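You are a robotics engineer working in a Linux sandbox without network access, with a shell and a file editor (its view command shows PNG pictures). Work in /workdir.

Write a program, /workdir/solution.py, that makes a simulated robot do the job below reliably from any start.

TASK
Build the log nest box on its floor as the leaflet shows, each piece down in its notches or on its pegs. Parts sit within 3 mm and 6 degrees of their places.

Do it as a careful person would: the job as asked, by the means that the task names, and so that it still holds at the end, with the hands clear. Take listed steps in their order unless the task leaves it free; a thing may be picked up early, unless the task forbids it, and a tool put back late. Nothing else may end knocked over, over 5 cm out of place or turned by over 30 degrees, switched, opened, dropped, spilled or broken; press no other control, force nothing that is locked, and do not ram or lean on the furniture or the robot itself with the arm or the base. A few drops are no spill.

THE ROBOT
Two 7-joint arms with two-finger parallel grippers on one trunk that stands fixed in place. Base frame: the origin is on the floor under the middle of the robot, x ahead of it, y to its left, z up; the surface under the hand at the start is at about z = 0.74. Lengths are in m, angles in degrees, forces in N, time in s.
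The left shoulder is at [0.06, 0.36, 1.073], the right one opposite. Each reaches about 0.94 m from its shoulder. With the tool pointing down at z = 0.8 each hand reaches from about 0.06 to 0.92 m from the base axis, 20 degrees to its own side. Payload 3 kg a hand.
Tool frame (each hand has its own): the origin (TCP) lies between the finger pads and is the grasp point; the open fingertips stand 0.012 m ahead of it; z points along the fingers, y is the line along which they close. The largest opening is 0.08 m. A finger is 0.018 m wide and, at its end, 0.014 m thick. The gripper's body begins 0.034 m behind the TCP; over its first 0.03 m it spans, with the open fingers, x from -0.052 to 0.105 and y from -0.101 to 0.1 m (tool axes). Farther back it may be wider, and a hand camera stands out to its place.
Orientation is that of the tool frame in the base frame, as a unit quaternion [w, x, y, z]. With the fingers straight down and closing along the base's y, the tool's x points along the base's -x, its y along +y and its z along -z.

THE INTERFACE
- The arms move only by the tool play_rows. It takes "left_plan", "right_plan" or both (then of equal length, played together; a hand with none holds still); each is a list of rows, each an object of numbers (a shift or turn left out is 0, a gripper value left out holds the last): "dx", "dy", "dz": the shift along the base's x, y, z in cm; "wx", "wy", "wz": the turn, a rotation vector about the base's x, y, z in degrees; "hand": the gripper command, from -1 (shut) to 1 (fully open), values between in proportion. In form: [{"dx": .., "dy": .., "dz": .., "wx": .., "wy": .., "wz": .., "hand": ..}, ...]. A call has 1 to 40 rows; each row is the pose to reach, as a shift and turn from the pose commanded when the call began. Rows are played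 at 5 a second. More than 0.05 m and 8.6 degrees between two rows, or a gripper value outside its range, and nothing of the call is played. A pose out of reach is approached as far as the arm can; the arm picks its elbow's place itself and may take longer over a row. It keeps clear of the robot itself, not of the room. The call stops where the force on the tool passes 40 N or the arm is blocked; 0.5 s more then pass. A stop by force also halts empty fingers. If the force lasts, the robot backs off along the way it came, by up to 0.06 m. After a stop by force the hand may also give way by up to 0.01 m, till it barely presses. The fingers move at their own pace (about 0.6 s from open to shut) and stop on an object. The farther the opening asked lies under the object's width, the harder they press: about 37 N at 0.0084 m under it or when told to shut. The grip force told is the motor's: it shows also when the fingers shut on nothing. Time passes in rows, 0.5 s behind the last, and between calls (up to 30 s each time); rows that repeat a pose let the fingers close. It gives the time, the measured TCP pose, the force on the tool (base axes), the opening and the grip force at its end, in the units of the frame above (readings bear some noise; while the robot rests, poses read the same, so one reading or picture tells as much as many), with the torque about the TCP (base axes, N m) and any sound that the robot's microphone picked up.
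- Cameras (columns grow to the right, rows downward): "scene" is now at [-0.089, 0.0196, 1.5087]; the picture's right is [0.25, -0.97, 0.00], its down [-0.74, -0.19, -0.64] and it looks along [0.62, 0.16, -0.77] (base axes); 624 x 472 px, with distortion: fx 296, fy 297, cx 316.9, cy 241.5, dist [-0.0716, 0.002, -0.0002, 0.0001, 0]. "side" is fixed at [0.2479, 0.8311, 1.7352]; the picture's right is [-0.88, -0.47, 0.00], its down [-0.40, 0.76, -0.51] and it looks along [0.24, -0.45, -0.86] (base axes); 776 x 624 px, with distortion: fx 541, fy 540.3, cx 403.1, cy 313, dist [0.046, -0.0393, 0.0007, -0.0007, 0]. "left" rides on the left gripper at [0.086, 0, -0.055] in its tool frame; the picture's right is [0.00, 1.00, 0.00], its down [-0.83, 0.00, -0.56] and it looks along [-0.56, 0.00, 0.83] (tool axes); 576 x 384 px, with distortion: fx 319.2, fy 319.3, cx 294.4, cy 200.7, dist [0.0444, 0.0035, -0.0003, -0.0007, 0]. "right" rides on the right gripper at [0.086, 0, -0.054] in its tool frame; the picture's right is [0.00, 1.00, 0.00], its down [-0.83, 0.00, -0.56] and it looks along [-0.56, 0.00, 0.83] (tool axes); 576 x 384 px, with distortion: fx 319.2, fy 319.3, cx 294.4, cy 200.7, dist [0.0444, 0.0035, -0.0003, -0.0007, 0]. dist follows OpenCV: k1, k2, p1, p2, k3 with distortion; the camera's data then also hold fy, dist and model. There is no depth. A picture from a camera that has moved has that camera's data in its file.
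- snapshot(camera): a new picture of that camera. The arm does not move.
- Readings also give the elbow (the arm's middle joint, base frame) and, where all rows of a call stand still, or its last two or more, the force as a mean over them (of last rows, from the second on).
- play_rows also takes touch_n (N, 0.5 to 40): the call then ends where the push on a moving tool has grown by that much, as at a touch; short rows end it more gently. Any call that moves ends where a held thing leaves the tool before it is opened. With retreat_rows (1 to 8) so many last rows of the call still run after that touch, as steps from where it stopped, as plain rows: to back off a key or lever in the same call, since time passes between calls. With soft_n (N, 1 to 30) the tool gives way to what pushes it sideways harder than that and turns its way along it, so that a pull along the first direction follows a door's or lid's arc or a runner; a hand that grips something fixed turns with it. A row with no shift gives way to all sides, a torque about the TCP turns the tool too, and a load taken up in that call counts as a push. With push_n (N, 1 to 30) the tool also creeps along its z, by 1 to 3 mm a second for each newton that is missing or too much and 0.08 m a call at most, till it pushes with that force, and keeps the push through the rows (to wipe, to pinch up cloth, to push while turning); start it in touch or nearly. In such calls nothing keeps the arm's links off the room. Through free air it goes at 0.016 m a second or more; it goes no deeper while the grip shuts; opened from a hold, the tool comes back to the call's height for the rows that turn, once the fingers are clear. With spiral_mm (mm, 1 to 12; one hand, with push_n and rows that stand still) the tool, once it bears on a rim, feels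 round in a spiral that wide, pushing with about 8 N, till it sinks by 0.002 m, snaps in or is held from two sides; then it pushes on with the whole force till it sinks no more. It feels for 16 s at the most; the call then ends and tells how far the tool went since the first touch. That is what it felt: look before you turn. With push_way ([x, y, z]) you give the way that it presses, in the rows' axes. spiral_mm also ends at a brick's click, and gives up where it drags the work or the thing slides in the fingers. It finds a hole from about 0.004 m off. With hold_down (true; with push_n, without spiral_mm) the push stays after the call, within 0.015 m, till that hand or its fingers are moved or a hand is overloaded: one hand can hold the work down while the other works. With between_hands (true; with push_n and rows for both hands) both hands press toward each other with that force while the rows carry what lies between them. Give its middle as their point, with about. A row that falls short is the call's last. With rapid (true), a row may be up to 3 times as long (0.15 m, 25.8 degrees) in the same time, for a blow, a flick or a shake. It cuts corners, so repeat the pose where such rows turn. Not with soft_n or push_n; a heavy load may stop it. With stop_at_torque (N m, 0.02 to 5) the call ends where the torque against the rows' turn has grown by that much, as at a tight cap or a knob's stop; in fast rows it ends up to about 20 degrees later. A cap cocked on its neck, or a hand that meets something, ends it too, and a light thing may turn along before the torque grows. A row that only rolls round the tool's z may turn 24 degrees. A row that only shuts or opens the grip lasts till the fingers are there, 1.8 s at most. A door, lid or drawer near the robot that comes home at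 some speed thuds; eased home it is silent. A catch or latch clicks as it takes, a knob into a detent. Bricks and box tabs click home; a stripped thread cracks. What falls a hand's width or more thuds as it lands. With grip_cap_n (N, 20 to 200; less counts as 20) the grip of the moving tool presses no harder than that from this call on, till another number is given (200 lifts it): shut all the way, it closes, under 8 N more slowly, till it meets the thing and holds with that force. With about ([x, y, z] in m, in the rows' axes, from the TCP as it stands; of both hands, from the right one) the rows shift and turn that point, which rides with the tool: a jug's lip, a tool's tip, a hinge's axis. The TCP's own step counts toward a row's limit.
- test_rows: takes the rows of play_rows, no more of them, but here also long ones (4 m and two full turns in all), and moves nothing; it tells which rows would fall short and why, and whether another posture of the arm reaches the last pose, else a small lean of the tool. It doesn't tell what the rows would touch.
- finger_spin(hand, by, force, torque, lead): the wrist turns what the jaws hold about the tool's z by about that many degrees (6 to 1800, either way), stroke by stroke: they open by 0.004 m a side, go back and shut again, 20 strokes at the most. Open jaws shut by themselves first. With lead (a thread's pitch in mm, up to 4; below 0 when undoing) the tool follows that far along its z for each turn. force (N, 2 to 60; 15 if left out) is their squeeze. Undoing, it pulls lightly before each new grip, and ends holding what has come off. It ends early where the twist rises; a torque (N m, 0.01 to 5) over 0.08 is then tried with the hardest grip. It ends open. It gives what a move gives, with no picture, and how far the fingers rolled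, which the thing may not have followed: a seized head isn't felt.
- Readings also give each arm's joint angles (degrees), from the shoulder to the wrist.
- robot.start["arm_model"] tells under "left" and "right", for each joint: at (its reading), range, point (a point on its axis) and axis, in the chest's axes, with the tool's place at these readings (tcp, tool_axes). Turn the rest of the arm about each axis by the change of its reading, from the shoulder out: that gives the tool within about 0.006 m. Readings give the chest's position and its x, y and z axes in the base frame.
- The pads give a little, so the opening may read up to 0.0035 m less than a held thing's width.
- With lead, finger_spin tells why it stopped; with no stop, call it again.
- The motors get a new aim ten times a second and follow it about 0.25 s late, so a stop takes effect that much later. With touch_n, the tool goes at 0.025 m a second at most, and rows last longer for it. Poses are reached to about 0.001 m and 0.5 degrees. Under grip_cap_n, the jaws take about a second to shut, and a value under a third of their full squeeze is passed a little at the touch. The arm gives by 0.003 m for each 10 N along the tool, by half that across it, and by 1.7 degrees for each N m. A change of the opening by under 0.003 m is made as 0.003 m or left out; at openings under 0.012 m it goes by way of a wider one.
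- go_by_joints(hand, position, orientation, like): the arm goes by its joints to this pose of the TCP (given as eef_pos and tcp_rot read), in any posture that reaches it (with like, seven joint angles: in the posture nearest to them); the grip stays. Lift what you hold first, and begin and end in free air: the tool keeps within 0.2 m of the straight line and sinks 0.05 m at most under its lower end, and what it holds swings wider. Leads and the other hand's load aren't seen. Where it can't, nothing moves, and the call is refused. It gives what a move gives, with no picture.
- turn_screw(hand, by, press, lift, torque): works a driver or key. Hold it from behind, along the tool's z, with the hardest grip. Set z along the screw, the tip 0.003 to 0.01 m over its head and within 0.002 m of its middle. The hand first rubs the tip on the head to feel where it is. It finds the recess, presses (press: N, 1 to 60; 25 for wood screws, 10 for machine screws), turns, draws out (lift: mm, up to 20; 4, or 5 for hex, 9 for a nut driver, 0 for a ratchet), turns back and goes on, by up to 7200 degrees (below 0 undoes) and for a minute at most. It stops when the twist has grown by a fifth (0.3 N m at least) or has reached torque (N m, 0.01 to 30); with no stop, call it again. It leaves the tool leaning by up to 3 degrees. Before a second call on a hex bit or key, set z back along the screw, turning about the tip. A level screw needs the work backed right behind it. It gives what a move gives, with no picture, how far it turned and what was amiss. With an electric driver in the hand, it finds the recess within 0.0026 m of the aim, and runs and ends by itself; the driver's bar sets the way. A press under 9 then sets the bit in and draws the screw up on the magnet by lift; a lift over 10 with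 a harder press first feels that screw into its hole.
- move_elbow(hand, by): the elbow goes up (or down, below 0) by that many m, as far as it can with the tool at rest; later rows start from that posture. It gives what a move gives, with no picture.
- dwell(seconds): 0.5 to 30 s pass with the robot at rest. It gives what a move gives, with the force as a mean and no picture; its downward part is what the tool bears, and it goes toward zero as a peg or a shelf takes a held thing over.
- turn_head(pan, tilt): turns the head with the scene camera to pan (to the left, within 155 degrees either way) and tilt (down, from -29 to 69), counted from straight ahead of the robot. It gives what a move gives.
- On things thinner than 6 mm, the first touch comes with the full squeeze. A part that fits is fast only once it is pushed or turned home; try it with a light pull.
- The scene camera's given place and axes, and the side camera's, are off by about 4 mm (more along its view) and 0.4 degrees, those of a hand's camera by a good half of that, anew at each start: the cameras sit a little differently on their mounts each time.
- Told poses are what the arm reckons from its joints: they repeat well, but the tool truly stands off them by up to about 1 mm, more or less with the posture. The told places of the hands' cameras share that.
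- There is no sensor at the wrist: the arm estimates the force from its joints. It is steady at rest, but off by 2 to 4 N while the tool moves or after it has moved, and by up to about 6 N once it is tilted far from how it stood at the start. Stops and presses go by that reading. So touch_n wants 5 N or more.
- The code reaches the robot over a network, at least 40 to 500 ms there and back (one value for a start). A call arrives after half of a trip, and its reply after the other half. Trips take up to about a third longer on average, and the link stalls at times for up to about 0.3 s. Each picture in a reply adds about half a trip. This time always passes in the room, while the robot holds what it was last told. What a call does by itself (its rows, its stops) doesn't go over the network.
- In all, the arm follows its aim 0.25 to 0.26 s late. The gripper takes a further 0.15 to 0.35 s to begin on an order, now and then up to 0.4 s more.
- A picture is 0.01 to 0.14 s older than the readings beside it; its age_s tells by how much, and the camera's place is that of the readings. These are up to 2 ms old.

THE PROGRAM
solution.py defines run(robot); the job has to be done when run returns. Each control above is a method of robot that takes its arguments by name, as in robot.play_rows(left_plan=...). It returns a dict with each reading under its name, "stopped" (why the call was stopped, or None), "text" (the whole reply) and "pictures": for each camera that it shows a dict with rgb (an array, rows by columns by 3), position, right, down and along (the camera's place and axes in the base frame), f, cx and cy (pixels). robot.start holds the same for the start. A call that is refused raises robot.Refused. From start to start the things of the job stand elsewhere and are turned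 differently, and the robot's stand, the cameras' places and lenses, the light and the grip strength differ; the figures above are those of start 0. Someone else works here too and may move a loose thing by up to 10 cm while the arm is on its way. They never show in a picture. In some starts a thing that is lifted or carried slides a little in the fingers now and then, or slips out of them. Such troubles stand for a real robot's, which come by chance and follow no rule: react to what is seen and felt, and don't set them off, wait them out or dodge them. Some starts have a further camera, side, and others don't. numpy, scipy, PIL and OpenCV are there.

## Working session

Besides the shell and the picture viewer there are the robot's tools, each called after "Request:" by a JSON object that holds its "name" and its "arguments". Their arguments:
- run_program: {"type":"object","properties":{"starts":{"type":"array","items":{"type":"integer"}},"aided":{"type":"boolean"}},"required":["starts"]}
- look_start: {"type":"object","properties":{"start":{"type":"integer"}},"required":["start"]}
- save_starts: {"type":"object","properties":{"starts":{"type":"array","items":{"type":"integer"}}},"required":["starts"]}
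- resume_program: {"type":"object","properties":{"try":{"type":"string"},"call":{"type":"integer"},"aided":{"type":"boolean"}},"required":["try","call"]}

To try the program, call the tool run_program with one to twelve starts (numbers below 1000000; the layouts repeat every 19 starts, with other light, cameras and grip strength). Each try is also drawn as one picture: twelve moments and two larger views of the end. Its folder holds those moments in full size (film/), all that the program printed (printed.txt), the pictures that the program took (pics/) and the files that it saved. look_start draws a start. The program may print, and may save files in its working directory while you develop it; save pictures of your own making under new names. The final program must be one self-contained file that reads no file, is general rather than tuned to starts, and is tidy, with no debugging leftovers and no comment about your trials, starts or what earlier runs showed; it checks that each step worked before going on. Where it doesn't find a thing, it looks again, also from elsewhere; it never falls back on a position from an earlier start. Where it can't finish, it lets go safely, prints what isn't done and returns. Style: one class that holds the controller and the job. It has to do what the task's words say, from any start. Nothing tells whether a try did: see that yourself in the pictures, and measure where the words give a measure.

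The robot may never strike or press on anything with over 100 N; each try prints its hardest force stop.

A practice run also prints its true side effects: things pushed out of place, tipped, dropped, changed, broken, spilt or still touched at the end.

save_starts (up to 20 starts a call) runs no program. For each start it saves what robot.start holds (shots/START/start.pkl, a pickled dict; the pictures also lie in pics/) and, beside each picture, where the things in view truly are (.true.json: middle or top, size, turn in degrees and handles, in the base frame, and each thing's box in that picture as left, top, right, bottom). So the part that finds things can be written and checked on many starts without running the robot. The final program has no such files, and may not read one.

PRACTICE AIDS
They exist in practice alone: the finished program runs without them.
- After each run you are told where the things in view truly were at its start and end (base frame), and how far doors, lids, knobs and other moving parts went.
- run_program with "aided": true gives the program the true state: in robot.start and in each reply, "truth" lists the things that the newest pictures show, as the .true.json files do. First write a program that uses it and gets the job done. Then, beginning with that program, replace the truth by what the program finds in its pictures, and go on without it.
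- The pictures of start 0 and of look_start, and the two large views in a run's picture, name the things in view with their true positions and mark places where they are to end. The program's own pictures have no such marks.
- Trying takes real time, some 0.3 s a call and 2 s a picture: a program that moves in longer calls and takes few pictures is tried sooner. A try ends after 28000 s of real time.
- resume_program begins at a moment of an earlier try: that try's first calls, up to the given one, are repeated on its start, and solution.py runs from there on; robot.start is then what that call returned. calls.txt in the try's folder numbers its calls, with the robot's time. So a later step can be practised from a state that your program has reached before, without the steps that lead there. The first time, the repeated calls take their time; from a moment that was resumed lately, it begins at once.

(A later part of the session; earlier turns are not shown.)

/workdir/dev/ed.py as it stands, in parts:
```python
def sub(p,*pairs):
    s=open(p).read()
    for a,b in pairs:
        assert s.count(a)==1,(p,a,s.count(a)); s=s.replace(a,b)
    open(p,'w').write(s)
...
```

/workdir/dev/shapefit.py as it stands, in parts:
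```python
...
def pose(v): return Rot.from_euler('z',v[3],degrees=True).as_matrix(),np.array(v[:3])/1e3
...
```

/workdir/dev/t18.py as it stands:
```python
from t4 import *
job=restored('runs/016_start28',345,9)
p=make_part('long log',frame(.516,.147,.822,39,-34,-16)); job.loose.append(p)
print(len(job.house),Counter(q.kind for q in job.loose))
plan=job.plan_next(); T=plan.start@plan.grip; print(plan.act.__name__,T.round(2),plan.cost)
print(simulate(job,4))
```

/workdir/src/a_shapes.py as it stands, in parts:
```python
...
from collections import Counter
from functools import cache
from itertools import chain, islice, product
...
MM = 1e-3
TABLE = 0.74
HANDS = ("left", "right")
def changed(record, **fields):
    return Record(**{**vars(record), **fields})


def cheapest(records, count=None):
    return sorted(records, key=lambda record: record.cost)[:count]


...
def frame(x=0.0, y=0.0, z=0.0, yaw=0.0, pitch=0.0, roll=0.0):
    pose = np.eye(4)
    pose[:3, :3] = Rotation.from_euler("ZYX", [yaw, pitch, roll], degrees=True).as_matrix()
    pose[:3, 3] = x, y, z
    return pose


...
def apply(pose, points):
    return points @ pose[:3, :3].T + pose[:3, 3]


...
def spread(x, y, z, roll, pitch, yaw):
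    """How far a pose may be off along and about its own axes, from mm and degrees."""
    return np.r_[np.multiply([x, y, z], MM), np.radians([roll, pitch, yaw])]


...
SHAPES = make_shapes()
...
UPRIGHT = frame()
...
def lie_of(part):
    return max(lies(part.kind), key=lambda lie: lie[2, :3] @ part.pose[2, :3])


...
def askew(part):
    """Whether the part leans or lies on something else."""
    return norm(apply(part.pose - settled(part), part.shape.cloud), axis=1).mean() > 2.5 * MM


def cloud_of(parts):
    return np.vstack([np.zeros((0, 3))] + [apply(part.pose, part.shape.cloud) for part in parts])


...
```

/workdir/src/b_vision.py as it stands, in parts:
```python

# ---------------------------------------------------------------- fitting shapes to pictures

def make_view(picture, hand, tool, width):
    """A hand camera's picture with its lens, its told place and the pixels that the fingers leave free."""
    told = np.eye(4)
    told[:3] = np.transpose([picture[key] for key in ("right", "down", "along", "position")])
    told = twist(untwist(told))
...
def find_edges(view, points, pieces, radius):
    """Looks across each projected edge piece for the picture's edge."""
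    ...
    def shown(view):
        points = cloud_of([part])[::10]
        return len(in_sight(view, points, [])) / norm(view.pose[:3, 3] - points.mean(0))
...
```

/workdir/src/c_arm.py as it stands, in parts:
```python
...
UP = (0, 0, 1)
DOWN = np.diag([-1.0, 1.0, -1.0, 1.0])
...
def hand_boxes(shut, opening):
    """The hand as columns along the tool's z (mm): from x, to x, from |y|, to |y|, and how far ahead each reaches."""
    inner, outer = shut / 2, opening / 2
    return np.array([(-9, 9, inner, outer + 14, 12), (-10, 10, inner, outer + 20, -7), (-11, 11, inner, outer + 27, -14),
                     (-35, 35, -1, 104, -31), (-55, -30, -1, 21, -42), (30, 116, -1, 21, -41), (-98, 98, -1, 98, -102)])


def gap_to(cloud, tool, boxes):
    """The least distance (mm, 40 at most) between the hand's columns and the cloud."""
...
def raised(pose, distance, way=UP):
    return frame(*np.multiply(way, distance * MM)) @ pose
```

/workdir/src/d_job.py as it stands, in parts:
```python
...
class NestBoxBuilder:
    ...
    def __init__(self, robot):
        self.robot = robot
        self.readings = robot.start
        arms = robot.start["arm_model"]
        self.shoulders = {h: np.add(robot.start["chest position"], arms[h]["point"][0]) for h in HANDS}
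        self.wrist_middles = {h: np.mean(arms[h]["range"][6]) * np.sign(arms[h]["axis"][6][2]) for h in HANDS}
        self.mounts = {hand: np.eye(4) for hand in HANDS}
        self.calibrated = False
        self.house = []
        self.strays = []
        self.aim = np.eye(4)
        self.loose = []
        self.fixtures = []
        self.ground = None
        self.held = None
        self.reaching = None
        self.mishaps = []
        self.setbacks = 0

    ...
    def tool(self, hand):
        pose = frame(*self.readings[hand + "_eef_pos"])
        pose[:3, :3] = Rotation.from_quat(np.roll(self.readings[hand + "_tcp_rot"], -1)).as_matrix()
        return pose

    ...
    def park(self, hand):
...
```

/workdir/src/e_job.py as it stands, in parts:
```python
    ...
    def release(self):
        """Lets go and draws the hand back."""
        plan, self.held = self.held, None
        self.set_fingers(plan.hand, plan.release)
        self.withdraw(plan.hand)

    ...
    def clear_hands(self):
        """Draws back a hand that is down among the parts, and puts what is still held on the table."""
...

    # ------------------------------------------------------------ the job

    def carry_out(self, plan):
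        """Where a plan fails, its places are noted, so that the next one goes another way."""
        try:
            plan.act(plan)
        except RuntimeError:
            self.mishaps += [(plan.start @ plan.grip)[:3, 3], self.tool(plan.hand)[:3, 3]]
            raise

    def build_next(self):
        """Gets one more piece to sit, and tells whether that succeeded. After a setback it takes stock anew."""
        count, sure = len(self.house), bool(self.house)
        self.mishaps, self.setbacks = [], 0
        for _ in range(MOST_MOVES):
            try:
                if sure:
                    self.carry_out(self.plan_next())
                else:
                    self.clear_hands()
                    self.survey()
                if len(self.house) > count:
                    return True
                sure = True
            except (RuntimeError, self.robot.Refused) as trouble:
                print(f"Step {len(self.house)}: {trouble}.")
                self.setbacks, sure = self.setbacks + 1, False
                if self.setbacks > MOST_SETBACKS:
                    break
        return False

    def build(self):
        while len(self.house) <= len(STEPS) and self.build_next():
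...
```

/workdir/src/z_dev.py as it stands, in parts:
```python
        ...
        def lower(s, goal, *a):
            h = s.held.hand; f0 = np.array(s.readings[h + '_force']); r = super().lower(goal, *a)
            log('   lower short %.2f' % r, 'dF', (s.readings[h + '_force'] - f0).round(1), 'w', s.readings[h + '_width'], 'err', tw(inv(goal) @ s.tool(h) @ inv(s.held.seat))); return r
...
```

Request:
{"name": "resume_program", "arguments": {"try": "021_start44", "call": 394}}

```text
start 44: the program ran to its end; ended at 1640 s after 561 calls; force stops 1, the hardest at 40 N; side effects: none; picture: runs/026_start44/film.png
truly, at the start (base frame, m): nest box floor middle [0.531, 0.176, 0.755], turned -175.0 degrees; long notched log middle [0.422, 0.382, 0.751], turned -83.0 degrees; long notched log middle [0.483, 0.389, 0.751], turned -85.0 degrees; short notched log middle [0.481, -0.032, 0.751], turned -82.0 degrees; short notched log middle [0.51, -0.327, 0.751], turned -21.0 degrees; long notched log middle [0.531, 0.4, 0.751], turned -90.0 degrees; long notched log middle [0.591, 0.395, 0.751], turned -91.0 degrees; short notched log middle [0.539, -0.042, 0.751], turned -94.0 degrees; short notched log middle [0.593, -0.055, 0.751], turned -93.0 degrees; long notched log middle [0.635, 0.385, 0.751], turned -90.0 degrees; long notched log middle [0.686, 0.364, 0.751], turned 95.0 degrees; short notched log middle [0.641, -0.026, 0.751], turned -88.0 degrees; short notched log middle [0.689, -0.063, 0.751], turned -93.0 degrees; long notched log middle [0.634, 0.536, 0.751], turned -179.0 degrees; long notched log middle [0.798, 0.391, 0.751], turned 58.0 degrees; holed gable middle [0.596, -0.171, 0.771], turned -89.0 degrees
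truly, at the end (base frame, m): nest box floor middle [0.531, 0.176, 0.755], turned -175.0 degrees; long notched log middle [0.536, 0.128, 0.771], turned 5.0 degrees; long notched log middle [0.527, 0.224, 0.793], turned 5.0 degrees; short notched log middle [0.466, 0.17, 0.782], turned -85.0 degrees; short notched log middle [0.597, 0.182, 0.827], turned -85.0 degrees; long notched log middle [0.536, 0.128, 0.815], turned -175.0 degrees; long notched log middle [0.528, 0.224, 0.838], turned 5.0 degrees; short notched log middle [0.597, 0.182, 0.782], turned -85.0 degrees; short notched log middle [0.466, 0.17, 0.804], turned -85.0 degrees; long notched log middle [0.536, 0.128, 0.838], turned -175.0 degrees; long notched log middle [0.527, 0.224, 0.815], turned 5.0 degrees; short notched log middle [0.597, 0.182, 0.804], turned -85.0 degrees; short notched log middle [0.466, 0.17, 0.827], turned -85.0 degrees; long notched log middle [0.527, 0.223, 0.771], turned -175.0 degrees; long notched log middle [0.536, 0.128, 0.793], turned 5.0 degrees; holed gable middle [0.595, -0.171, 0.771], turned -89.0 degrees
two [] [0.5974, -0.1696, 0.7917] 0.0219 41.4
cap [] [0.5975, -0.1703, 0.7912] 0.0221 41.0
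plain [] [0.5977, -0.17, 0.7914] 0.0219 40.4
two [] [0.5977, -0.17, 0.7913] 0.0221 41.0
cap [] [0.5976, -0.1705, 0.7909] 0.0221 40.9
plain [(13, -0.1)] [0.5973, -0.1706, 0.7915] 0.0219 40.7
```

```bash
cd /workdir && cat src/[a-y]_*.py > /tmp/final.py && awk 'length>120{print FILENAME": "FNR": "length": "$0}' src/[a-y]_*.py; python - <<'E'
import ast,re,collections
s=open('/tmp/final.py').read(); t=ast.parse(s)
words=collections.Counter(re.findall(r'[A-Za-z_]\w*',s))
names=set()
for n in ast.walk(t):
    if isinstance(n,(ast.FunctionDef,ast.ClassDef)): names.add(n.name)
    if isinstance(n,ast.Name) and isinstance(n.ctx,ast.Store): names.add(n.id)
    if isinstance(n,ast.alias): names.add(n.asname or n.name)
    if isinstance(n,ast.Attribute) and isinstance(n.ctx,ast.Store): names.add(n.attr)
    if isinstance(n,ast.keyword) and n.arg: names.add(n.arg)
print([n for n in names if words[n]<2])
for f in ast.walk(t):
    if isinstance(f,ast.FunctionDef):
        st={n.id for n in ast.walk(f) if isinstance(n,ast.Name) and isinstance(n.ctx,ast.Store)}|{a.arg for a in f.args.args}
        ld={n.id for n in ast.walk(f) if isinstance(n,ast.Name) and isinstance(n.ctx,ast.Load)}
        if st-ld-{'_','self'}: print(f.name,st-ld-{'_','self'})
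E
```

```text
src/a_shapes.py: 148: 122:     side = [(34.4, 0), (36.65, 5.5), (59.35, 5.5), (61.6, 0), (76, 0), (76, 12.7), (13.3, 61.6), (12.2, 61.6), (11.4, 56)]
src/b_vision.py: 115: 121:         spreads += [spread(3, 3, 3, 0.3, 0.3, 0.3)] * len(HANDS) + [spread(0.3, 0.3, 0.3, 0.03, 0.03, 0.03)] * len(views)
src/b_vision.py: 126: 127:             edges = find_edges(view, points, np.vstack([p.shape.pieces[i] @ p.pose[:3, :3].T for p, i in shown[v][b]]), radius)
src/b_vision.py: 159: 123:             edges = find_edges(view, apply(part.pose, part.shape.points[i]), part.shape.pieces[i] @ part.pose[:3, :3].T, 2)
src/c_arm.py: 30: 121:     return np.array([(-9, 9, inner, outer + 14, 12), (-10, 10, inner, outer + 20, -7), (-11, 11, inner, outer + 27, -14),
src/c_arm.py: 53: 121:         back = (height + roll ** 2 / 100 + abs(roll) / 7 if roll else 0) + 9 * np.tan(tilt) - 12 * (1 / np.cos(tilt) - 1)
src/c_arm.py: 70: 122:         found.append(Record(pose=frame(z=14 * MM, pitch=pitch) @ frame(z=7.5 * MM) @ DOWN, width=20, cost=5, rough=False))
src/c_arm.py: 72: 123:             if gap_to(SHAPES[kind].cloud, grip.pose, hand_boxes(grip.width + 12, grip.width + 12)) > 0.8 for hand in HANDS]
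src/d_job.py: 62: 122:         return np.array([bearing, np.hypot(x, y), tool[2, 3], (yaw - bearing - middle + 180) % 360 - 180 + middle, *lean])
src/d_job.py: 85: 123:         """The least distance (mm) between the cloud and the forearm, which keeps above the line from wrist to shoulder."""
src/d_job.py: 147: 124:         ways = sorted(product(np.arange(0, 0.25, 0.03), (1, 0.62, 0.5, 0.38)), key=lambda way: way[0] + 0.25 * (1 - way[1]))
src/e_job.py: 153: 121:         plan = Record(act=act, part=part, hand=take.grip.hand, start=take.pose, grip=take.grip.pose, seat=take.grip.pose,
src/e_job.py: 197: 121:         """Plans that bring a part from these holds to where it can be taken at ease, however far the house has grown."""
src/e_job.py: 272: 121:         fallen = [part for part in self.loose if askew(part) or (lie_of(part) is not UPRIGHT and part.kind != "chimney")]
src/e_job.py: 281: 130:         parts = [part for part in hemmed if part.kind == piece.kind][:1] or [part for part in standing if part.kind == piece.kind]
src/e_job.py: 441: 121:         """The play in the notches adds up: measures how far the top has strayed, and aims the next pieces against it."""
['indexing', 'run', 'borderValue', 'invalid', 'interpolation', 'borderMode', 'fx', 'endpoint', '__init__', 'divide']
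```

```bash
cd /workdir && python - <<'E'
import sys; sys.path.insert(0,'dev')
from ed import sub
sub('src/a_shapes.py',
('''    side = [(34.4, 0), (36.65, 5.5), (59.35, 5.5), (61.6, 0), (76, 0), (76, 12.7), (13.3, 61.6), (12.2, 61.6), (11.4, 56)]
''','''    notch = [(34.4, 0), (36.65, 5.5), (59.35, 5.5), (61.6, 0)]
    side = notch + [(76, 0), (76, 12.7), (13.3, 61.6), (12.2, 61.6), (11.4, 56)]
'''))
sub('src/b_vision.py',
('''        spreads += [spread(3, 3, 3, 0.3, 0.3, 0.3)] * len(HANDS) + [spread(0.3, 0.3, 0.3, 0.03, 0.03, 0.03)] * len(views)
''','''        spreads += [MOUNT] * len(HANDS) + [MOUNT / 10] * len(views)
'''),
('''# ---------------------------------------------------------------- fitting shapes to pictures

''','''# ---------------------------------------------------------------- fitting shapes to pictures

MOUNT = spread(3, 3, 3, 0.3, 0.3, 0.3)


'''),
('''            edges = find_edges(view, points, np.vstack([p.shape.pieces[i] @ p.pose[:3, :3].T for p, i in shown[v][b]]), radius)
''','''            pieces = np.vstack([p.shape.pieces[i] @ p.pose[:3, :3].T for p, i in shown[v][b]])
            edges = find_edges(view, points, pieces, radius)
'''),
('''            edges = find_edges(view, apply(part.pose, part.shape.points[i]), part.shape.pieces[i] @ part.pose[:3, :3].T, 2)
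''','''            pieces = part.shape.pieces[i] @ part.pose[:3, :3].T
            edges = find_edges(view, apply(part.pose, part.shape.points[i]), pieces, 2)
'''))
sub('src/c_arm.py',
('''    return np.array([(-9, 9, inner, outer + 14, 12), (-10, 10, inner, outer + 20, -7), (-11, 11, inner, outer + 27, -14),
                     (-35, 35, -1, 104, -31), (-55, -30, -1, 21, -42), (30, 116, -1, 21, -41), (-98, 98, -1, 98, -102)])
''','''    fingers = [(-9, 9, inner, outer + 14, 12), (-10, 10, inner, outer + 20, -7), (-11, 11, inner, outer + 27, -14)]
    body = [(-35, 35, -1, 104, -31), (-55, -30, -1, 21, -42), (30, 116, -1, 21, -41), (-98, 98, -1, 98, -102)]
    return np.array(fingers + body)
'''),
('''        back = (height + roll ** 2 / 100 + abs(roll) / 7 if roll else 0) + 9 * np.tan(tilt) - 12 * (1 / np.cos(tilt) - 1)
''','''        back = 9 * np.tan(tilt) - 12 * (1 / np.cos(tilt) - 1)
        if roll:
            back += height + roll ** 2 / 100 + abs(roll) / 7
'''),
('''        found.append(Record(pose=frame(z=14 * MM, pitch=pitch) @ frame(z=7.5 * MM) @ DOWN, width=20, cost=5, rough=False))
    return [changed(grip, hand=hand) for grip in cheapest(found) if rough or not grip.rough
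            if gap_to(SHAPES[kind].cloud, grip.pose, hand_boxes(grip.width + 12, grip.width + 12)) > 0.8 for hand in HANDS]
''','''        pose = frame(z=14 * MM, pitch=pitch) @ frame(z=7.5 * MM) @ DOWN
        found.append(Record(pose=pose, width=20, cost=5, rough=False))
    clear = [grip for grip in cheapest(found) if rough or not grip.rough
             if gap_to(SHAPES[kind].cloud, grip.pose, hand_boxes(grip.width + 12, grip.width + 12)) > 0.8]
    return [changed(grip, hand=hand) for grip in clear for hand in HANDS]
'''))
sub('src/d_job.py',
('''        return np.array([bearing, np.hypot(x, y), tool[2, 3], (yaw - bearing - middle + 180) % 360 - 180 + middle, *lean])
''','''        turn = (yaw - bearing - middle + 180) % 360 - 180 + middle
        return np.array([bearing, np.hypot(x, y), tool[2, 3], turn, *lean])
'''),
('''        """The least distance (mm) between the cloud and the forearm, which keeps above the line from wrist to shoulder."""
''','''        """The least distance (mm) from the cloud to the forearm, which keeps above the wrist's line to the shoulder."""
'''),
('''        ways = sorted(product(np.arange(0, 0.25, 0.03), (1, 0.62, 0.5, 0.38)), key=lambda way: way[0] + 0.25 * (1 - way[1]))
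        for rise, radius in ways:
''','''        ways = product(np.arange(0, 0.25, 0.03), (1, 0.62, 0.5, 0.38))
        for rise, radius in sorted(ways, key=lambda way: way[0] - way[1] / 4):
'''),
('''        self.readings = robot.start
''','''        self.readings = robot.start
        self.troubles = (RuntimeError, ValueError, robot.Refused)
'''))
sub('src/e_job.py',
('''        plan = Record(act=act, part=part, hand=take.grip.hand, start=take.pose, grip=take.grip.pose, seat=take.grip.pose,
                      width=take.grip.width, opening=take.opening, release=take.opening, goal=goal, up=UP,
                      cost=take.cost + cost)
''','''        plan = Record(act=act, part=part, start=take.pose, goal=goal, up=UP, cost=take.cost + cost,
                      hand=take.grip.hand, grip=take.grip.pose, seat=take.grip.pose,
                      width=take.grip.width, opening=take.opening, release=take.opening)
'''),
('''        """Plans that bring a part from these holds to where it can be taken at ease, however far the house has grown."""
''','''        """Plans that bring a part from these holds to where it can be taken at ease, even once the house has grown."""
'''),
('''        fallen = [part for part in self.loose if askew(part) or (lie_of(part) is not UPRIGHT and part.kind != "chimney")]
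''','''        fallen = [part for part in self.loose
                  if askew(part) or (lie_of(part) is not UPRIGHT and part.kind != "chimney")]
'''),
('''        parts = [part for part in hemmed if part.kind == piece.kind][:1] or [part for part in standing if part.kind == piece.kind]
''','''        parts = ([part for part in hemmed if part.kind == piece.kind][:1]
                 or [part for part in standing if part.kind == piece.kind])
'''),
('''        """The play in the notches adds up: measures how far the top has strayed, and aims the next pieces against it."""
''','''        """The notches' play adds up: measures how far the top has strayed, and aims the next pieces against it."""
'''),
('''        except RuntimeError:
            self.mishaps''','''        except self.troubles:
            self.mishaps'''),
('''            except (RuntimeError, self.robot.Refused) as trouble:
                print(f"Step {len(self.house)}: {trouble}.")''','''            except self.troubles as trouble:
                print(f"Piece {max(count, 1)}: {trouble}.")'''),
('''        try:
            self.clear_hands()
            for hand in HANDS:
                self.park(hand)
        except (RuntimeError, self.robot.Refused) as trouble:
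            print(f"While clearing the hands: {trouble}.")
            if self.held:
                self.held.up, part = UP, self.held.part
                part.pose = self.tool(self.held.hand) @ inv(self.held.seat)
                height = int((cloud_of([part])[:, 2].min() - TABLE) / MM)
                self.lower(raised(part.pose, -height), height)
                self.release()
''','''        for act in (self.clear_hands, self.let_go, *(partial(self.park, hand) for hand in HANDS)):
            try:
                act()
            except self.troubles as trouble:
                print(f"While clearing the hands: {trouble}.")
'''),
('''    # ------------------------------------------------------------ the job
''','''    def let_go(self):
        """As a last resort, lowers what is still held straight down till it touches, and leaves it there."""
        if held := self.held:
            held.up, held.part.pose = UP, self.tool(held.hand) @ inv(held.seat)
            height = int((cloud_of([held.part])[:, 2].min() - TABLE) / MM)
            self.lower(raised(held.part.pose, -height), height)
            self.release()

    # ------------------------------------------------------------ the job
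'''))
sub('src/a_shapes.py',('from functools import cache','from functools import cache, partial'))
E
awk 'length>120{print FILENAME": "FNR}' src/[a-y]_*.py; sed -i 's/^DEV_AROUND = .*/DEV_AROUND = (99,)/' src/z_dev.py; cat src/?_*.py > solution.py && python -c "import solution" && cat dev/ev.sh && timeout 500 python dev/t18.py 2>&1 | tail -8
```

```text
for d in "$@"; do echo "#### $d"; grep -E "PRINT|survey|fallen|STOP|TEST|DROP|low elbow|fetch|shove|hand_over|Traceback|Error" $d/log.txt | grep -v "changed by as much" | sed 's/the commanded pose is now the measured one//; s/(the readings are from after the stop)//; s/  */ /g; s/survey from [0-9]* \(house [0-9]*\) {[^}]*}/survey \1/' | cut -c1-200; done
  File "/workdir/dev/t18.py", line 2, in <module>
    job=restored('runs/016_start28',345,9)
  File "/workdir/dev/t4.py", line 50, in restored
    job=NestBoxBuilder(Fake(layout)); job.mounts=st['mounts']
  File "/tmp/nb.py", line 815, in __init__
    self.troubles = (RuntimeError, ValueError, robot.Refused)
                                               ^^^^^^^^^^^^^
AttributeError: 'Fake' object has no attribute 'Refused'
```

```bash
cd /workdir && sed -i 's/^class Fake\(.*\):$/class Fake\1:\n    Refused=KeyError/' dev/t4.py && timeout 500 python dev/t18.py 2>&1 | tail -8
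```

```text
13 Counter({'gable': 2, 'roof': 2, 'long log': 2, 'chimney': 1, 'ridge': 1})
fetch [[ 0.64  0.49  0.59  0.54]
 [ 0.52 -0.84  0.12  0.17]
 [ 0.56  0.23 -0.8   0.85]
 [ 0.    0.    0.    1.  ]] 6.296838646327046
['FETCH(0.53,0.36) l long  c6.3 o38', 'l long  c6.1 o38', 'l long  c10.6 o38 r0p-12', 'r gable c6.1 o38']
```

Request:
{"name": "run_program", "arguments": {"starts": [45,47,48,50,52,53,54,55,70]}}

```text
start 45: the program ran to its end; ended at 873 s after 411 calls; force stops 0; side effects: none; picture: runs/027_start45/film.png
truly, at the start (base frame, m): nest box floor middle [0.404, 0.238, 0.755], turned 91.0 degrees; long notched log middle [0.262, 0.513, 0.751], turned -91.0 degrees; long notched log middle [0.321, 0.486, 0.751], turned -91.0 degrees; short notched log middle [0.263, 0.102, 0.751], turned 102.0 degrees; short notched log middle [0.318, 0.022, 0.751], turned -91.0 degrees; long notched log middle [0.368, 0.477, 0.751], turned -92.0 degrees; long notched log middle [0.436, 0.498, 0.751], turned -91.0 degrees; short notched log middle [0.395, -0.267, 0.751], turned 3.0 degrees; short notched log middle [0.41, 0.023, 0.751], turned -63.0 degrees; long notched log middle [0.483, 0.507, 0.751], turned -86.0 degrees; long notched log middle [0.531, 0.424, 0.751], turned -91.0 degrees; short notched log middle [0.485, 0.035, 0.751], turned -90.0 degrees; short notched log middle [0.535, 0.035, 0.751], turned -90.0 degrees; long notched log middle [0.591, 0.466, 0.751], turned -78.0 degrees; long notched log middle [0.682, 0.452, 0.751], turned 84.0 degrees; holed gable middle [0.66, -0.174, 0.771], turned -91.0 degrees
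truly, at the end (base frame, m): nest box floor middle [0.404, 0.238, 0.755], turned 91.0 degrees; long notched log middle [0.452, 0.24, 0.838], turned -88.0 degrees; long notched log middle [0.356, 0.237, 0.815], turned 91.0 degrees; short notched log middle [0.402, 0.304, 0.827], turned 1.0 degrees; short notched log middle [0.405, 0.172, 0.827], turned -178.0 degrees; long notched log middle [0.452, 0.239, 0.815], turned -89.0 degrees; long notched log middle [0.452, 0.239, 0.793], turned 91.0 degrees; short notched log middle [0.403, 0.304, 0.804], turned 1.0 degrees; short notched log middle [0.405, 0.172, 0.782], turned 1.0 degrees; long notched log middle [0.356, 0.237, 0.793], turned 91.0 degrees; long notched log middle [0.452, 0.239, 0.771], turned 91.0 degrees; short notched log middle [0.403, 0.304, 0.782], turned 1.0 degrees; short notched log middle [0.405, 0.172, 0.804], turned 1.0 degrees; long notched log middle [0.356, 0.237, 0.771], turned -89.0 degrees; long notched log middle [0.356, 0.237, 0.838], turned -88.0 degrees; holed gable middle [0.402, 0.305, 0.869], turned -88.0 degrees
[115] Piece 6: the left hand met something.
[411] The nest box is built.
built 20 real 2417

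start 47: the program ran to its end; ended at 711 s after 341 calls; force stops 0; side effects: none; picture: runs/027_start47/film.png
truly, at the start (base frame, m): nest box floor middle [0.5, 0.134, 0.755], turned -169.0 degrees; long notched log middle [0.373, 0.391, 0.751], turned -84.0 degrees; long notched log middle [0.438, 0.349, 0.751], turned -95.0 degrees; short notched log middle [0.359, -0.166, 0.751], turned 101.0 degrees; short notched log middle [0.495, -0.216, 0.751], turned 175.0 degrees; long notched log middle [0.513, 0.394, 0.751], turned -102.0 degrees; long notched log middle [0.788, 0.367, 0.751], turned -86.0 degrees; short notched log middle [0.456, -0.058, 0.751], turned -62.0 degrees; short notched log middle [0.544, -0.062, 0.751], turned -88.0 degrees; long notched log middle [0.587, 0.382, 0.751], turned -94.0 degrees; long notched log middle [0.639, 0.389, 0.751], turned -91.0 degrees; short notched log middle [0.585, -0.065, 0.751], turned -90.0 degrees; short notched log middle [0.644, -0.066, 0.751], turned -101.0 degrees; long notched log middle [0.68, 0.371, 0.751], turned -89.0 degrees; long notched log middle [0.732, 0.402, 0.751], turned -93.0 degrees; holed gable middle [0.54, -0.269, 0.771], turned -92.0 degrees
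truly, at the end (base frame, m): nest box floor middle [0.5, 0.134, 0.755], turned -169.0 degrees; long notched log middle [0.373, 0.391, 0.751], turned -84.0 degrees; long notched log middle [0.509, 0.087, 0.771], turned 11.0 degrees; short notched log middle [0.565, 0.146, 0.782], turned 101.0 degrees; short notched log middle [0.495, -0.216, 0.751], turned 175.0 degrees; long notched log middle [0.491, 0.181, 0.771], turned -169.0 degrees; long notched log middle [0.788, 0.367, 0.751], turned -86.0 degrees; short notched log middle [0.435, 0.122, 0.782], turned -79.0 degrees; short notched log middle [0.544, -0.062, 0.751], turned -88.0 degrees; long notched log middle [0.513, 0.394, 0.752], turned -95.0 degrees; long notched log middle [0.639, 0.389, 0.751], turned -91.0 degrees; short notched log middle [0.585, -0.065, 0.751], turned -90.0 degrees; short notched log middle [0.644, -0.066, 0.751], turned -101.0 degrees; long notched log middle [0.68, 0.371, 0.751], turned -89.0 degrees; long notched log middle [0.732, 0.402, 0.751], turned -93.0 degrees; holed gable middle [0.54, -0.269, 0.771], turned -92.0 degrees
[104] Piece 5: the left fingers did not close on their part.
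[139] Piece 5: the long log does not lie as expected.
[173] Piece 5: the long log does not lie as expected.
[206] Piece 5: the long log does not lie as expected.
[239] Piece 5: the long log does not lie as expected.
[274] Piece 5: the long log does not lie as expected.
[307] Piece 5: the long log does not lie as expected.
[340] Piece 5: the long log does not lie as expected.
[341] Not built in: long log, long log, short log, short log, long log, long log, short log, short log, long log, long log, gable, gable, ridge, roof, roof, chimney.
built 4 real 1791

start 48: the program ran to its end; ended at 1703 s after 796 calls; force stops 0; side effects: none; picture: runs/027_start48/film.png
truly, at the start (base frame, m): nest box floor middle [0.579, 0.116, 0.755], turned 177.0 degrees; long notched log middle [0.425, 0.164, 0.751], turned -85.0 degrees; long notched log middle [0.477, 0.32, 0.751], turned -86.0 degrees; short notched log middle [0.407, -0.132, 0.751], turned -90.0 degrees; short notched log middle [0.49, -0.129, 0.751], turned -85.0 degrees; long notched log middle [0.534, 0.323, 0.751], turned -85.0 degrees; long notched log middle [0.585, 0.335, 0.751], turned -90.0 degrees; short notched log middle [0.538, -0.069, 0.751], turned -91.0 degrees; short notched log middle [0.587, -0.099, 0.751], turned -90.0 degrees; long notched log middle [0.627, 0.372, 0.751], turned -89.0 degrees; long notched log middle [0.679, 0.365, 0.751], turned -96.0 degrees; short notched log middle [0.629, -0.129, 0.751], turned -91.0 degrees; short notched log middle [0.704, -0.152, 0.751], turned -92.0 degrees; long notched log middle [0.734, 0.304, 0.751], turned -88.0 degrees; long notched log middle [0.814, 0.354, 0.751], turned -104.0 degrees; holed gable middle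 [0.526, -0.361, 0.771], turned -169.0 degrees
truly, at the end (base frame, m): nest box floor middle [0.579, 0.115, 0.755], turned 177.0 degrees; long notched log middle [0.582, 0.163, 0.771], turned -3.0 degrees; long notched log middle [0.576, 0.067, 0.771], turned -3.0 degrees; short notched log middle [0.645, 0.111, 0.782], turned -93.0 degrees; short notched log middle [0.645, 0.111, 0.804], turned -93.0 degrees; long notched log middle [0.582, 0.163, 0.793], turned -3.0 degrees; long notched log middle [0.582, 0.163, 0.838], turned -3.0 degrees; short notched log middle [0.513, 0.119, 0.782], turned -93.0 degrees; short notched log middle [0.645, 0.111, 0.827], turned -93.0 degrees; long notched log middle [0.576, 0.067, 0.815], turned 177.0 degrees; long notched log middle [0.582, 0.163, 0.815], turned 177.0 degrees; short notched log middle [0.513, 0.119, 0.827], turned -93.0 degrees; short notched log middle [0.514, 0.119, 0.804], turned -93.0 degrees; long notched log middle [0.577, 0.067, 0.793], turned -3.0 degrees; long notched log middle [0.576, 0.067, 0.838], turned 177.0 degrees; holed gable middle [0.645, 0.111, 0.869], turned -3.0 degrees
[50] Piece 1: the long log left the fingers.
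[201] Piece 9: the long log left the fingers.
[254] Piece 10: the long log left the fingers.
[468] Piece 20: the chimney does not go down.
[524] Piece 20: the chimney does not go down.
[527] Piece 20: the chimney left the fingers.
[564] Piece 20: the chimney left the fingers.
[611] Piece 20: the chimney does not go down.
[668] Piece 20: the chimney does not go down.
[726] Piece 20: the chimney does not go down.
[796] The nest box is built.
built 20 real 4746

start 50: the program ran to its end; ended at 834 s after 383 calls; force stops 0; side effects: none; picture: runs/027_start50/film.png
truly, at the start (base frame, m): nest box floor middle [0.474, 0.168, 0.755], turned -179.0 degrees; long notched log middle [0.338, 0.372, 0.751], turned -91.0 degrees; long notched log middle [0.391, 0.416, 0.751], turned -94.0 degrees; short notched log middle [0.326, 0.006, 0.751], turned -92.0 degrees; short notched log middle [0.391, -0.011, 0.751], turned -94.0 degrees; long notched log middle [0.445, 0.437, 0.751], turned -90.0 degrees; long notched log middle [0.49, 0.418, 0.751], turned -90.0 degrees; short notched log middle [0.435, -0.015, 0.751], turned -90.0 degrees; short notched log middle [0.485, -0.011, 0.751], turned -95.0 degrees; long notched log middle [0.537, 0.45, 0.751], turned -85.0 degrees; long notched log middle [0.594, 0.445, 0.751], turned -88.0 degrees; short notched log middle [0.665, -0.047, 0.751], turned 61.0 degrees; short notched log middle [0.557, -0.011, 0.751], turned -85.0 degrees; long notched log middle [0.64, 0.384, 0.751], turned -88.0 degrees; long notched log middle [0.693, 0.416, 0.751], turned -94.0 degrees; holed gable middle [0.383, -0.287, 0.771], turned 46.0 degrees
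truly, at the end (base frame, m): nest box floor middle [0.474, 0.168, 0.755], turned -179.0 degrees; long notched log middle [0.473, 0.216, 0.771], turned -179.0 degrees; long notched log middle [0.475, 0.12, 0.771], turned 1.0 degrees; short notched log middle [0.54, 0.169, 0.782], turned -89.0 degrees; short notched log middle [0.54, 0.169, 0.827], turned -89.0 degrees; long notched log middle [0.475, 0.12, 0.815], turned -179.0 degrees; long notched log middle [0.473, 0.216, 0.793], turned -179.0 degrees; short notched log middle [0.408, 0.166, 0.827], turned -89.0 degrees; short notched log middle [0.408, 0.167, 0.804], turned -89.0 degrees; long notched log middle [0.475, 0.12, 0.793], turned -179.0 degrees; long notched log middle [0.475, 0.119, 0.838], turned -179.0 degrees; short notched log middle [0.54, 0.169, 0.804], turned 91.0 degrees; short notched log middle [0.408, 0.167, 0.782], turned -89.0 degrees; long notched log middle [0.473, 0.216, 0.815], turned -179.0 degrees; long notched log middle [0.473, 0.215, 0.838], turned 1.0 degrees; holed gable middle [0.408, 0.166, 0.869], turned 1.0 degrees
[383] The nest box is built.
built 20 real 2377

start 52: the program ran to its end; ended at 858 s after 402 calls; force stops 0; side effects: none; picture: runs/027_start52/film.png
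truly, at the start (base frame, m): nest box floor middle [0.352, 0.156, 0.755], turned 77.0 degrees; long notched log middle [0.277, 0.41, 0.751], turned -97.0 degrees; long notched log middle [0.335, 0.387, 0.751], turned -85.0 degrees; short notched log middle [0.281, -0.104, 0.751], turned 79.0 degrees; short notched log middle [0.335, -0.065, 0.751], turned -90.0 degrees; long notched log middle [0.385, 0.385, 0.751], turned -90.0 degrees; long notched log middle [0.435, 0.385, 0.751], turned -90.0 degrees; short notched log middle [0.382, -0.061, 0.751], turned -88.0 degrees; short notched log middle [0.446, -0.092, 0.751], turned -89.0 degrees; long notched log middle [0.479, 0.394, 0.751], turned -91.0 degrees; long notched log middle [0.533, 0.375, 0.751], turned -87.0 degrees; short notched log middle [0.485, -0.065, 0.751], turned -90.0 degrees; short notched log middle [0.531, -0.074, 0.751], turned -93.0 degrees; long notched log middle [0.578, 0.42, 0.751], turned -92.0 degrees; long notched log middle [0.763, 0.439, 0.751], turned -37.0 degrees; holed gable middle [0.573, -0.227, 0.771], turned -100.0 degrees
truly, at the end (base frame, m): nest box floor middle [0.352, 0.156, 0.755], turned 77.0 degrees; long notched log middle [0.399, 0.146, 0.771], turned -103.0 degrees; long notched log middle [0.305, 0.166, 0.771], turned -103.0 degrees; short notched log middle [0.338, 0.092, 0.782], turned 168.0 degrees; short notched log middle [0.337, 0.092, 0.804], turned -13.0 degrees; long notched log middle [0.399, 0.146, 0.793], turned -103.0 degrees; long notched log middle [0.399, 0.146, 0.838], turned -102.0 degrees; short notched log middle [0.367, 0.22, 0.782], turned -12.0 degrees; short notched log middle [0.366, 0.221, 0.827], turned -13.0 degrees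; long notched log middle [0.305, 0.167, 0.815], turned -103.0 degrees; long notched log middle [0.399, 0.146, 0.815], turned 77.0 degrees; short notched log middle [0.337, 0.092, 0.827], turned -13.0 degrees; short notched log middle [0.366, 0.22, 0.804], turned 167.0 degrees; long notched log middle [0.305, 0.166, 0.793], turned -103.0 degrees; long notched log middle [0.305, 0.167, 0.838], turned -102.0 degrees; holed gable middle [0.366, 0.221, 0.869], turned -102.0 degrees
[204] Piece 11: a chimney is no longer where it was.
[402] The nest box is built.
built 20 real 2458

start 53: the program ran to its end; ended at 938 s after 406 calls; force stops 1, the hardest at 40 N; side effects: none; picture: runs/027_start53/film.png
truly, at the start (base frame, m): nest box floor middle [0.506, 0.141, 0.755], turned 162.0 degrees; long notched log middle [0.373, 0.386, 0.751], turned -91.0 degrees; long notched log middle [0.428, 0.386, 0.751], turned -93.0 degrees; short notched log middle [0.381, -0.075, 0.751], turned -85.0 degrees; short notched log middle [0.438, -0.075, 0.751], turned -88.0 degrees; long notched log middle [0.482, 0.366, 0.751], turned -87.0 degrees; long notched log middle [0.542, 0.388, 0.751], turned -91.0 degrees; short notched log middle [0.485, -0.065, 0.751], turned -90.0 degrees; short notched log middle [0.549, -0.077, 0.751], turned -90.0 degrees; long notched log middle [0.589, 0.41, 0.751], turned -90.0 degrees; long notched log middle [0.633, 0.398, 0.751], turned -89.0 degrees; short notched log middle [0.661, -0.32, 0.751], turned 76.0 degrees; short notched log middle [0.624, -0.074, 0.751], turned -112.0 degrees; long notched log middle [0.677, 0.365, 0.751], turned -87.0 degrees; long notched log middle [0.844, 0.347, 0.751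], turned -165.0 degrees; holed gable middle [0.458, -0.222, 0.771], turned -108.0 degrees
truly, at the end (base frame, m): nest box floor middle [0.506, 0.141, 0.755], turned 162.0 degrees; long notched log middle [0.491, 0.096, 0.793], turned -18.0 degrees; long notched log middle [0.491, 0.096, 0.771], turned -18.0 degrees; short notched log middle [0.443, 0.162, 0.782], turned -108.0 degrees; short notched log middle [0.568, 0.121, 0.827], turned -108.0 degrees; long notched log middle [0.521, 0.187, 0.771], turned 162.0 degrees; long notched log middle [0.521, 0.187, 0.793], turned 162.0 degrees; short notched log middle [0.443, 0.162, 0.804], turned -108.0 degrees; short notched log middle [0.443, 0.162, 0.827], turned -108.0 degrees; long notched log middle [0.52, 0.187, 0.838], turned 162.0 degrees; long notched log middle [0.491, 0.096, 0.815], turned 162.0 degrees; short notched log middle [0.569, 0.121, 0.804], turned 72.0 degrees; short notched log middle [0.569, 0.121, 0.782], turned -108.0 degrees; long notched log middle [0.521, 0.187, 0.815], turned 162.0 degrees; long notched log middle [0.49, 0.096, 0.838], turned 162.0 degrees; holed gable middle [0.442, 0.162, 0.869], turned -18.0 degrees
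[73] Piece 3: the right fingers did not close on their part.
[406] The nest box is built.
built 20 real 2528

start 54: the program ran to its end; ended at 802 s after 360 calls; force stops 0; side effects: none; picture: runs/027_start54/film.png
truly, at the start (base frame, m): nest box floor middle [0.517, 0.168, 0.755], turned 174.0 degrees; long notched log middle [0.375, 0.504, 0.751], turned -93.0 degrees; long notched log middle [0.424, 0.385, 0.751], turned -89.0 degrees; short notched log middle [0.365, -0.042, 0.751], turned -91.0 degrees; short notched log middle [0.474, -0.055, 0.751], turned 103.0 degrees; long notched log middle [0.469, 0.394, 0.751], turned -93.0 degrees; long notched log middle [0.524, 0.422, 0.751], turned -88.0 degrees; short notched log middle [0.577, -0.36, 0.751], turned 80.0 degrees; short notched log middle [0.545, -0.061, 0.751], turned -88.0 degrees; long notched log middle [0.576, 0.426, 0.751], turned -84.0 degrees; long notched log middle [0.634, 0.401, 0.751], turned -95.0 degrees; short notched log middle [0.591, -0.037, 0.751], turned -92.0 degrees; short notched log middle [0.527, -0.168, 0.751], turned 177.0 degrees; long notched log middle [0.687, 0.39, 0.751], turned -93.0 degrees; long notched log middle [0.751, 0.357, 0.751], turned -85.0 degrees; holed gable middle [0.707, -0.109, 0.771], turned -67.0 degrees
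truly, at the end (base frame, m): nest box floor middle [0.517, 0.168, 0.755], turned 174.0 degrees; long notched log middle [0.522, 0.216, 0.771], turned -5.0 degrees; long notched log middle [0.512, 0.121, 0.838], turned -6.0 degrees; short notched log middle [0.452, 0.174, 0.782], turned -96.0 degrees; short notched log middle [0.583, 0.162, 0.782], turned 84.0 degrees; long notched log middle [0.522, 0.216, 0.838], turned 174.0 degrees; long notched log middle [0.513, 0.121, 0.771], turned 175.0 degrees; short notched log middle [0.451, 0.175, 0.827], turned 84.0 degrees; short notched log middle [0.452, 0.175, 0.804], turned -95.0 degrees; long notched log middle [0.522, 0.216, 0.793], turned -5.0 degrees; long notched log middle [0.513, 0.121, 0.793], turned 175.0 degrees; short notched log middle [0.583, 0.162, 0.827], turned -96.0 degrees; short notched log middle [0.583, 0.162, 0.804], turned -96.0 degrees; long notched log middle [0.522, 0.216, 0.815], turned 175.0 degrees; long notched log middle [0.513, 0.121, 0.815], turned -5.0 degrees; holed gable middle [0.583, 0.162, 0.869], turned -6.0 degrees
[360] The nest box is built.
built 20 real 2189

start 55: the program ran to its end; ended at 1067 s after 455 calls; force stops 0; side effects: none; picture: runs/027_start55/film.png
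truly, at the start (base frame, m): nest box floor middle [0.571, 0.121, 0.755], turned -173.0 degrees; long notched log middle [0.417, 0.342, 0.751], turned -100.0 degrees; long notched log middle [0.478, 0.346, 0.751], turned -93.0 degrees; short notched log middle [0.434, -0.119, 0.751], turned -89.0 degrees; short notched log middle [0.485, -0.115, 0.751], turned -90.0 degrees; long notched log middle [0.531, 0.361, 0.751], turned 83.0 degrees; long notched log middle [0.585, 0.335, 0.751], turned -90.0 degrees; short notched log middle [0.501, -0.357, 0.751], turned -14.0 degrees; short notched log middle [0.621, -0.1, 0.751], turned -91.0 degrees; long notched log middle [0.647, 0.33, 0.751], turned -93.0 degrees; long notched log middle [0.694, 0.491, 0.751], turned 9.0 degrees; short notched log middle [0.555, -0.131, 0.751], turned 78.0 degrees; short notched log middle [0.686, -0.133, 0.751], turned -91.0 degrees; long notched log middle [0.754, 0.353, 0.751], turned -72.0 degrees; long notched log middle [0.834, 0.39, 0.751], turned -82.0 degrees; holed gable middle [0.499, -0.245, 0.771], turned -88.0 degrees
truly, at the end (base frame, m): nest box floor middle [0.571, 0.121, 0.755], turned -173.0 degrees; long notched log middle [0.565, 0.168, 0.793], turned -173.0 degrees; long notched log middle [0.564, 0.168, 0.815], turned 8.0 degrees; short notched log middle [0.505, 0.112, 0.827], turned -82.0 degrees; short notched log middle [0.636, 0.129, 0.804], turned -82.0 degrees; long notched log middle [0.576, 0.073, 0.838], turned 8.0 degrees; long notched log middle [0.577, 0.073, 0.771], turned -173.0 degrees; short notched log middle [0.636, 0.129, 0.827], turned -82.0 degrees; short notched log middle [0.505, 0.112, 0.782], turned -83.0 degrees; long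 notched log middle [0.577, 0.073, 0.815], turned -173.0 degrees; long notched log middle [0.565, 0.168, 0.771], turned 7.0 degrees; short notched log middle [0.636, 0.129, 0.782], turned 97.0 degrees; short notched log middle [0.505, 0.112, 0.804], turned -82.0 degrees; long notched log middle [0.577, 0.073, 0.793], turned 7.0 degrees; long notched log middle [0.564, 0.168, 0.838], turned 8.0 degrees; holed gable middle [0.635, 0.129, 0.869], turned 8.0 degrees
[58] Piece 2: the left fingers did not close on their part.
[107] Piece 2: the long log left the fingers.
[455] The nest box is built.
built 20 real 2772

start 70: the program ran to its end; ended at 1067 s after 522 calls; force stops 0; side effects: none; picture: runs/027_start70/film.png
truly, at the start (base frame, m): nest box floor middle [0.622, 0.187, 0.755], turned -90.0 degrees; long notched log middle [0.442, 0.451, 0.751], turned -89.0 degrees; long notched log middle [0.498, 0.443, 0.751], turned -96.0 degrees; short notched log middle [0.441, 0.01, 0.751], turned -89.0 degrees; short notched log middle [0.487, 0.021, 0.751], turned -91.0 degrees; long notched log middle [0.547, 0.403, 0.751], turned 89.0 degrees; long notched log middle [0.585, 0.435, 0.751], turned -90.0 degrees; short notched log middle [0.535, -0.015, 0.751], turned -90.0 degrees; short notched log middle [0.456, 0.235, 0.751], turned -118.0 degrees; long notched log middle [0.639, 0.476, 0.751], turned -84.0 degrees; long notched log middle [0.694, 0.42, 0.751], turned -91.0 degrees; short notched log middle [0.608, -0.051, 0.751], turned -111.0 degrees; short notched log middle [0.678, -0.072, 0.751], turned -86.0 degrees; long notched log middle [0.742, 0.443, 0.751], turned -93.0 degrees; long notched log middle [0.838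, 0.421, 0.751], turned -98.0 degrees; holed gable middle [0.732, -0.229, 0.771], turned -125.0 degrees
truly, at the end (base frame, m): nest box floor middle [0.622, 0.187, 0.755], turned -90.0 degrees; long notched log middle [0.67, 0.187, 0.771], turned 90.0 degrees; long notched log middle [0.67, 0.187, 0.793], turned 90.0 degrees; short notched log middle [0.622, 0.253, 0.827], turned 1.0 degrees; short notched log middle [0.623, 0.121, 0.827], turned 1.0 degrees; long notched log middle [0.671, 0.188, 0.838], turned 91.0 degrees; long notched log middle [0.575, 0.187, 0.838], turned 91.0 degrees; short notched log middle [0.622, 0.253, 0.804], turned 1.0 degrees; short notched log middle [0.623, 0.121, 0.782], turned -179.0 degrees; long notched log middle [0.574, 0.186, 0.771], turned 90.0 degrees; long notched log middle [0.574, 0.186, 0.793], turned -90.0 degrees; short notched log middle [0.622, 0.253, 0.782], turned 1.0 degrees; short notched log middle [0.623, 0.121, 0.804], turned 1.0 degrees; long notched log middle [0.67, 0.188, 0.815], turned 90.0 degrees; long notched log middle [0.574, 0.187, 0.815], turned -90.0 degrees; holed gable middle [0.622, 0.253, 0.869], turned -89.0 degrees
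[279] Piece 15: the gable left the fingers.
[341] Piece 16: the gable does not go down.
[423] Piece 18: the roof left the fingers.
[522] The nest box is built.
built 20 real 2892
```

```bash
cd /workdir; sed -n '/== step 5/,$p' runs/027_start47/log.txt | cut -c1-230 | head -60; cat dev/ov.py
```

```text
[100 213s] == step 5 build_in left long log [0.588 0.382] -> [0.51  0.087] cost 7.9 open 32 grip [-18.    0.    4.5   0.    0.    0. ] 3s
[102 222s]    fit long log [-0.4  0.3  0.1  0.  -0.   0. ] like 0.89 agr 0.90 amt 288 rolled 0.70
[104 229s] PRINT Piece 5: the left fingers did not close on their part.
[135 270s] survey from 106 house 4 {'chimney': 1, 'gable': 2, 'short log': 4, 'roof': 2, 'long log': 6, 'ridge': 1} [0.74 0.88 0.88 0.89] 55s
[135 270s]    fallen long log [515.  394.  750.8  71.7  65.4  65.4] lying 0.74
[137 303s] == step 5 hand_over left long log [0.515 0.394] -> [0.46 0.  ] cost 1.5 open 38 grip [-18.    4.5   0.  -90.    0.    0. ] 1s
[139 306s]    fit long log [-0.6  0.   0.6 -0.   0.  -0. ] like 0.53 agr 0.53 amt 224 rolled 0.44
[139 306s] PRINT Piece 5: the long log does not lie as expected.
[168 343s] survey from 139 house 4 {'short log': 4, 'long log': 6, 'ridge': 1, 'gable': 2, 'chimney': 1, 'roof': 2} [0.74 0.85 0.86 0.87] 18s
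[168 343s]    fallen long log [514.7 393.7 751.1  71.7  65.4  65.4] lying 0.74
[170 366s] UNWIND right [-20.4, -21.0, -19.7, 135.8, -6.0, 80.2, 6.2]
[171 366s] == step 5 hand_over left long log [0.515 0.394] -> [0.46 0.  ] cost 2.7 open 38 grip [-40.    4.5   0.  -90.    0.    0. ] 1s
[173 369s]    fit long log [-0.1  0.1  0.6 -0.   0.1 -0. ] like 0.52 agr 0.52 amt 218 rolled 0.45
[173 369s] PRINT Piece 5: the long log does not lie as expected.
[202 406s] survey from 173 house 4 {'ridge': 1, 'chimney': 1, 'long log': 6, 'roof': 2, 'short log': 4, 'gable': 2} [0.75 0.84 0.87 0.87] 15s
[202 406s]    fallen long log [515.  393.6 751.1  71.7  65.4  65.4] lying 0.75
[204 425s] == step 5 hand_over left long log [0.515 0.394] -> [0.46 0.  ] cost 3.5 open 38 grip [-18.   -4.5   0.   90.    0.    0. ] 1s
[206 430s]    fit long log [-1.2 -0.   1.3  0.  -0.1  0. ] like 0.47 agr 0.47 amt 201 rolled 0.35
[206 430s] PRINT Piece 5: the long log does not lie as expected.
[235 469s] survey from 206 house 4 {'gable': 2, 'roof': 2, 'short log': 4, 'long log': 6, 'chimney': 1, 'ridge': 1} [0.71 0.87 0.88 0.89] 57s
[237 501s] == step 5 build_in left long log [0.514 0.394] -> [0.51  0.087] cost 8.5 open 38 grip [-40.    0.    4.5   0.    0.    0. ] 3s
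[239 506s]    fit long log [ 0.5 -0.6  0.2  0.   0.  -0.1] like 0.52 agr 0.52 amt 275 rolled 0.46
[239 506s] PRINT Piece 5: the long log does not lie as expected.
[255 531s] UNWIND left [-20.1, -20.9, -19.9, 135.6, -6.0, 80.4, 5.8]
[269 547s] survey from 239 house 4 {'short log': 4, 'gable': 2, 'long log': 6, 'ridge': 1, 'chimney': 1, 'roof': 2} [0.75 0.84 0.89 0.89] 17s
[269 547s]    fallen long log [514.8 393.9 751.1  71.7  65.5  65.5] lying 0.75
[271 569s] UNWIND right [-20.3, -20.9, -19.8, 135.7, -5.9, 80.3, 5.8]
[272 569s] == step 5 hand_over left long log [0.515 0.394] -> [0.46 0.  ] cost 5.5 open 38 grip [-18.    4.5   0.  -90.    0.    0. ] 1s
[274 572s]    fit long log [-0.3  0.   0.5 -0.   0.  -0. ] like 0.52 agr 0.52 amt 220 rolled 0.43
[274 572s] PRINT Piece 5: the long log does not lie as expected.
[303 609s] survey from 274 house 4 {'roof': 2, 'short log': 4, 'long log': 6, 'ridge': 1, 'chimney': 1, 'gable': 2} [0.73 0.85 0.86 0.89] 16s
[303 609s]    fallen long log [514.5 393.9 751.2  71.7  65.5  65.5] lying 0.73
[305 628s] == step 5 hand_over left long log [0.514 0.394] -> [0.46 0.  ] cost 6.7 open 38 grip [-40.    4.5   0.  -90.    0.    0. ] 1s
[307 631s]    fit long log [-0.3  0.1  0.8 -0.  -0.  -0. ] like 0.53 agr 0.53 amt 219 rolled 0.42
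[307 631s] PRINT Piece 5: the long log does not lie as expected.
[336 668s] survey from 307 house 4 {'gable': 2, 'short log': 4, 'roof': 2, 'ridge': 1, 'chimney': 1, 'long log': 6} [0.73 0.88 0.89 0.89] 57s
[336 668s]    fallen long log [514.9 393.5 750.9  71.7  65.5  65.5] lying 0.73
[338 701s] == step 5 hand_over left long log [0.515 0.394] -> [0.46 0.  ] cost 7.5 open 38 grip [-18.   -4.5   0.   90.    0.    0. ] 1s
[340 706s]    fit long log [ 0.3 -0.   1.3  0.  -0.1  0. ] like 0.48 agr 0.49 amt 224 rolled 0.40
[340 706s] PRINT Piece 5: the long log does not lie as expected.
[341 711s] PRINT Not built in: long log, long log, short log, short log, long log, long log, short log, short log, long log, long log, gable, gable, ridge, roof, roof, chimney.
# overlays of logged fits: ov.py rundir n n n ...
from kit import *
d=sys.argv[1]; F,S,*_=pickle.load(open(d+"/fits.pkl","rb")); ims=[]; PM=picmap(d); ns=[int(a) for a in sys.argv[2:]]
for n in ns:
    f=[f for f in F if f[0]==n]
    if not f: ims.append(cv2.resize(load(PM[n])['rgb'],(1152,768))); continue
    n,h,pose,w,scene,before=f[-1]; v=loadview(PM[n],w*1e-3); v.pose=pose
    im=overlay(v,[make_part(*p) for p in scene],2); cv2.putText(im,str(n),(10,30),0,1,(255,255,255),2); ims.append(im)
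tile(ims,min(len(ns),2 if len(ns)<5 else 3),'v/a.png',0.75 if len(ns)<5 else .55)
```

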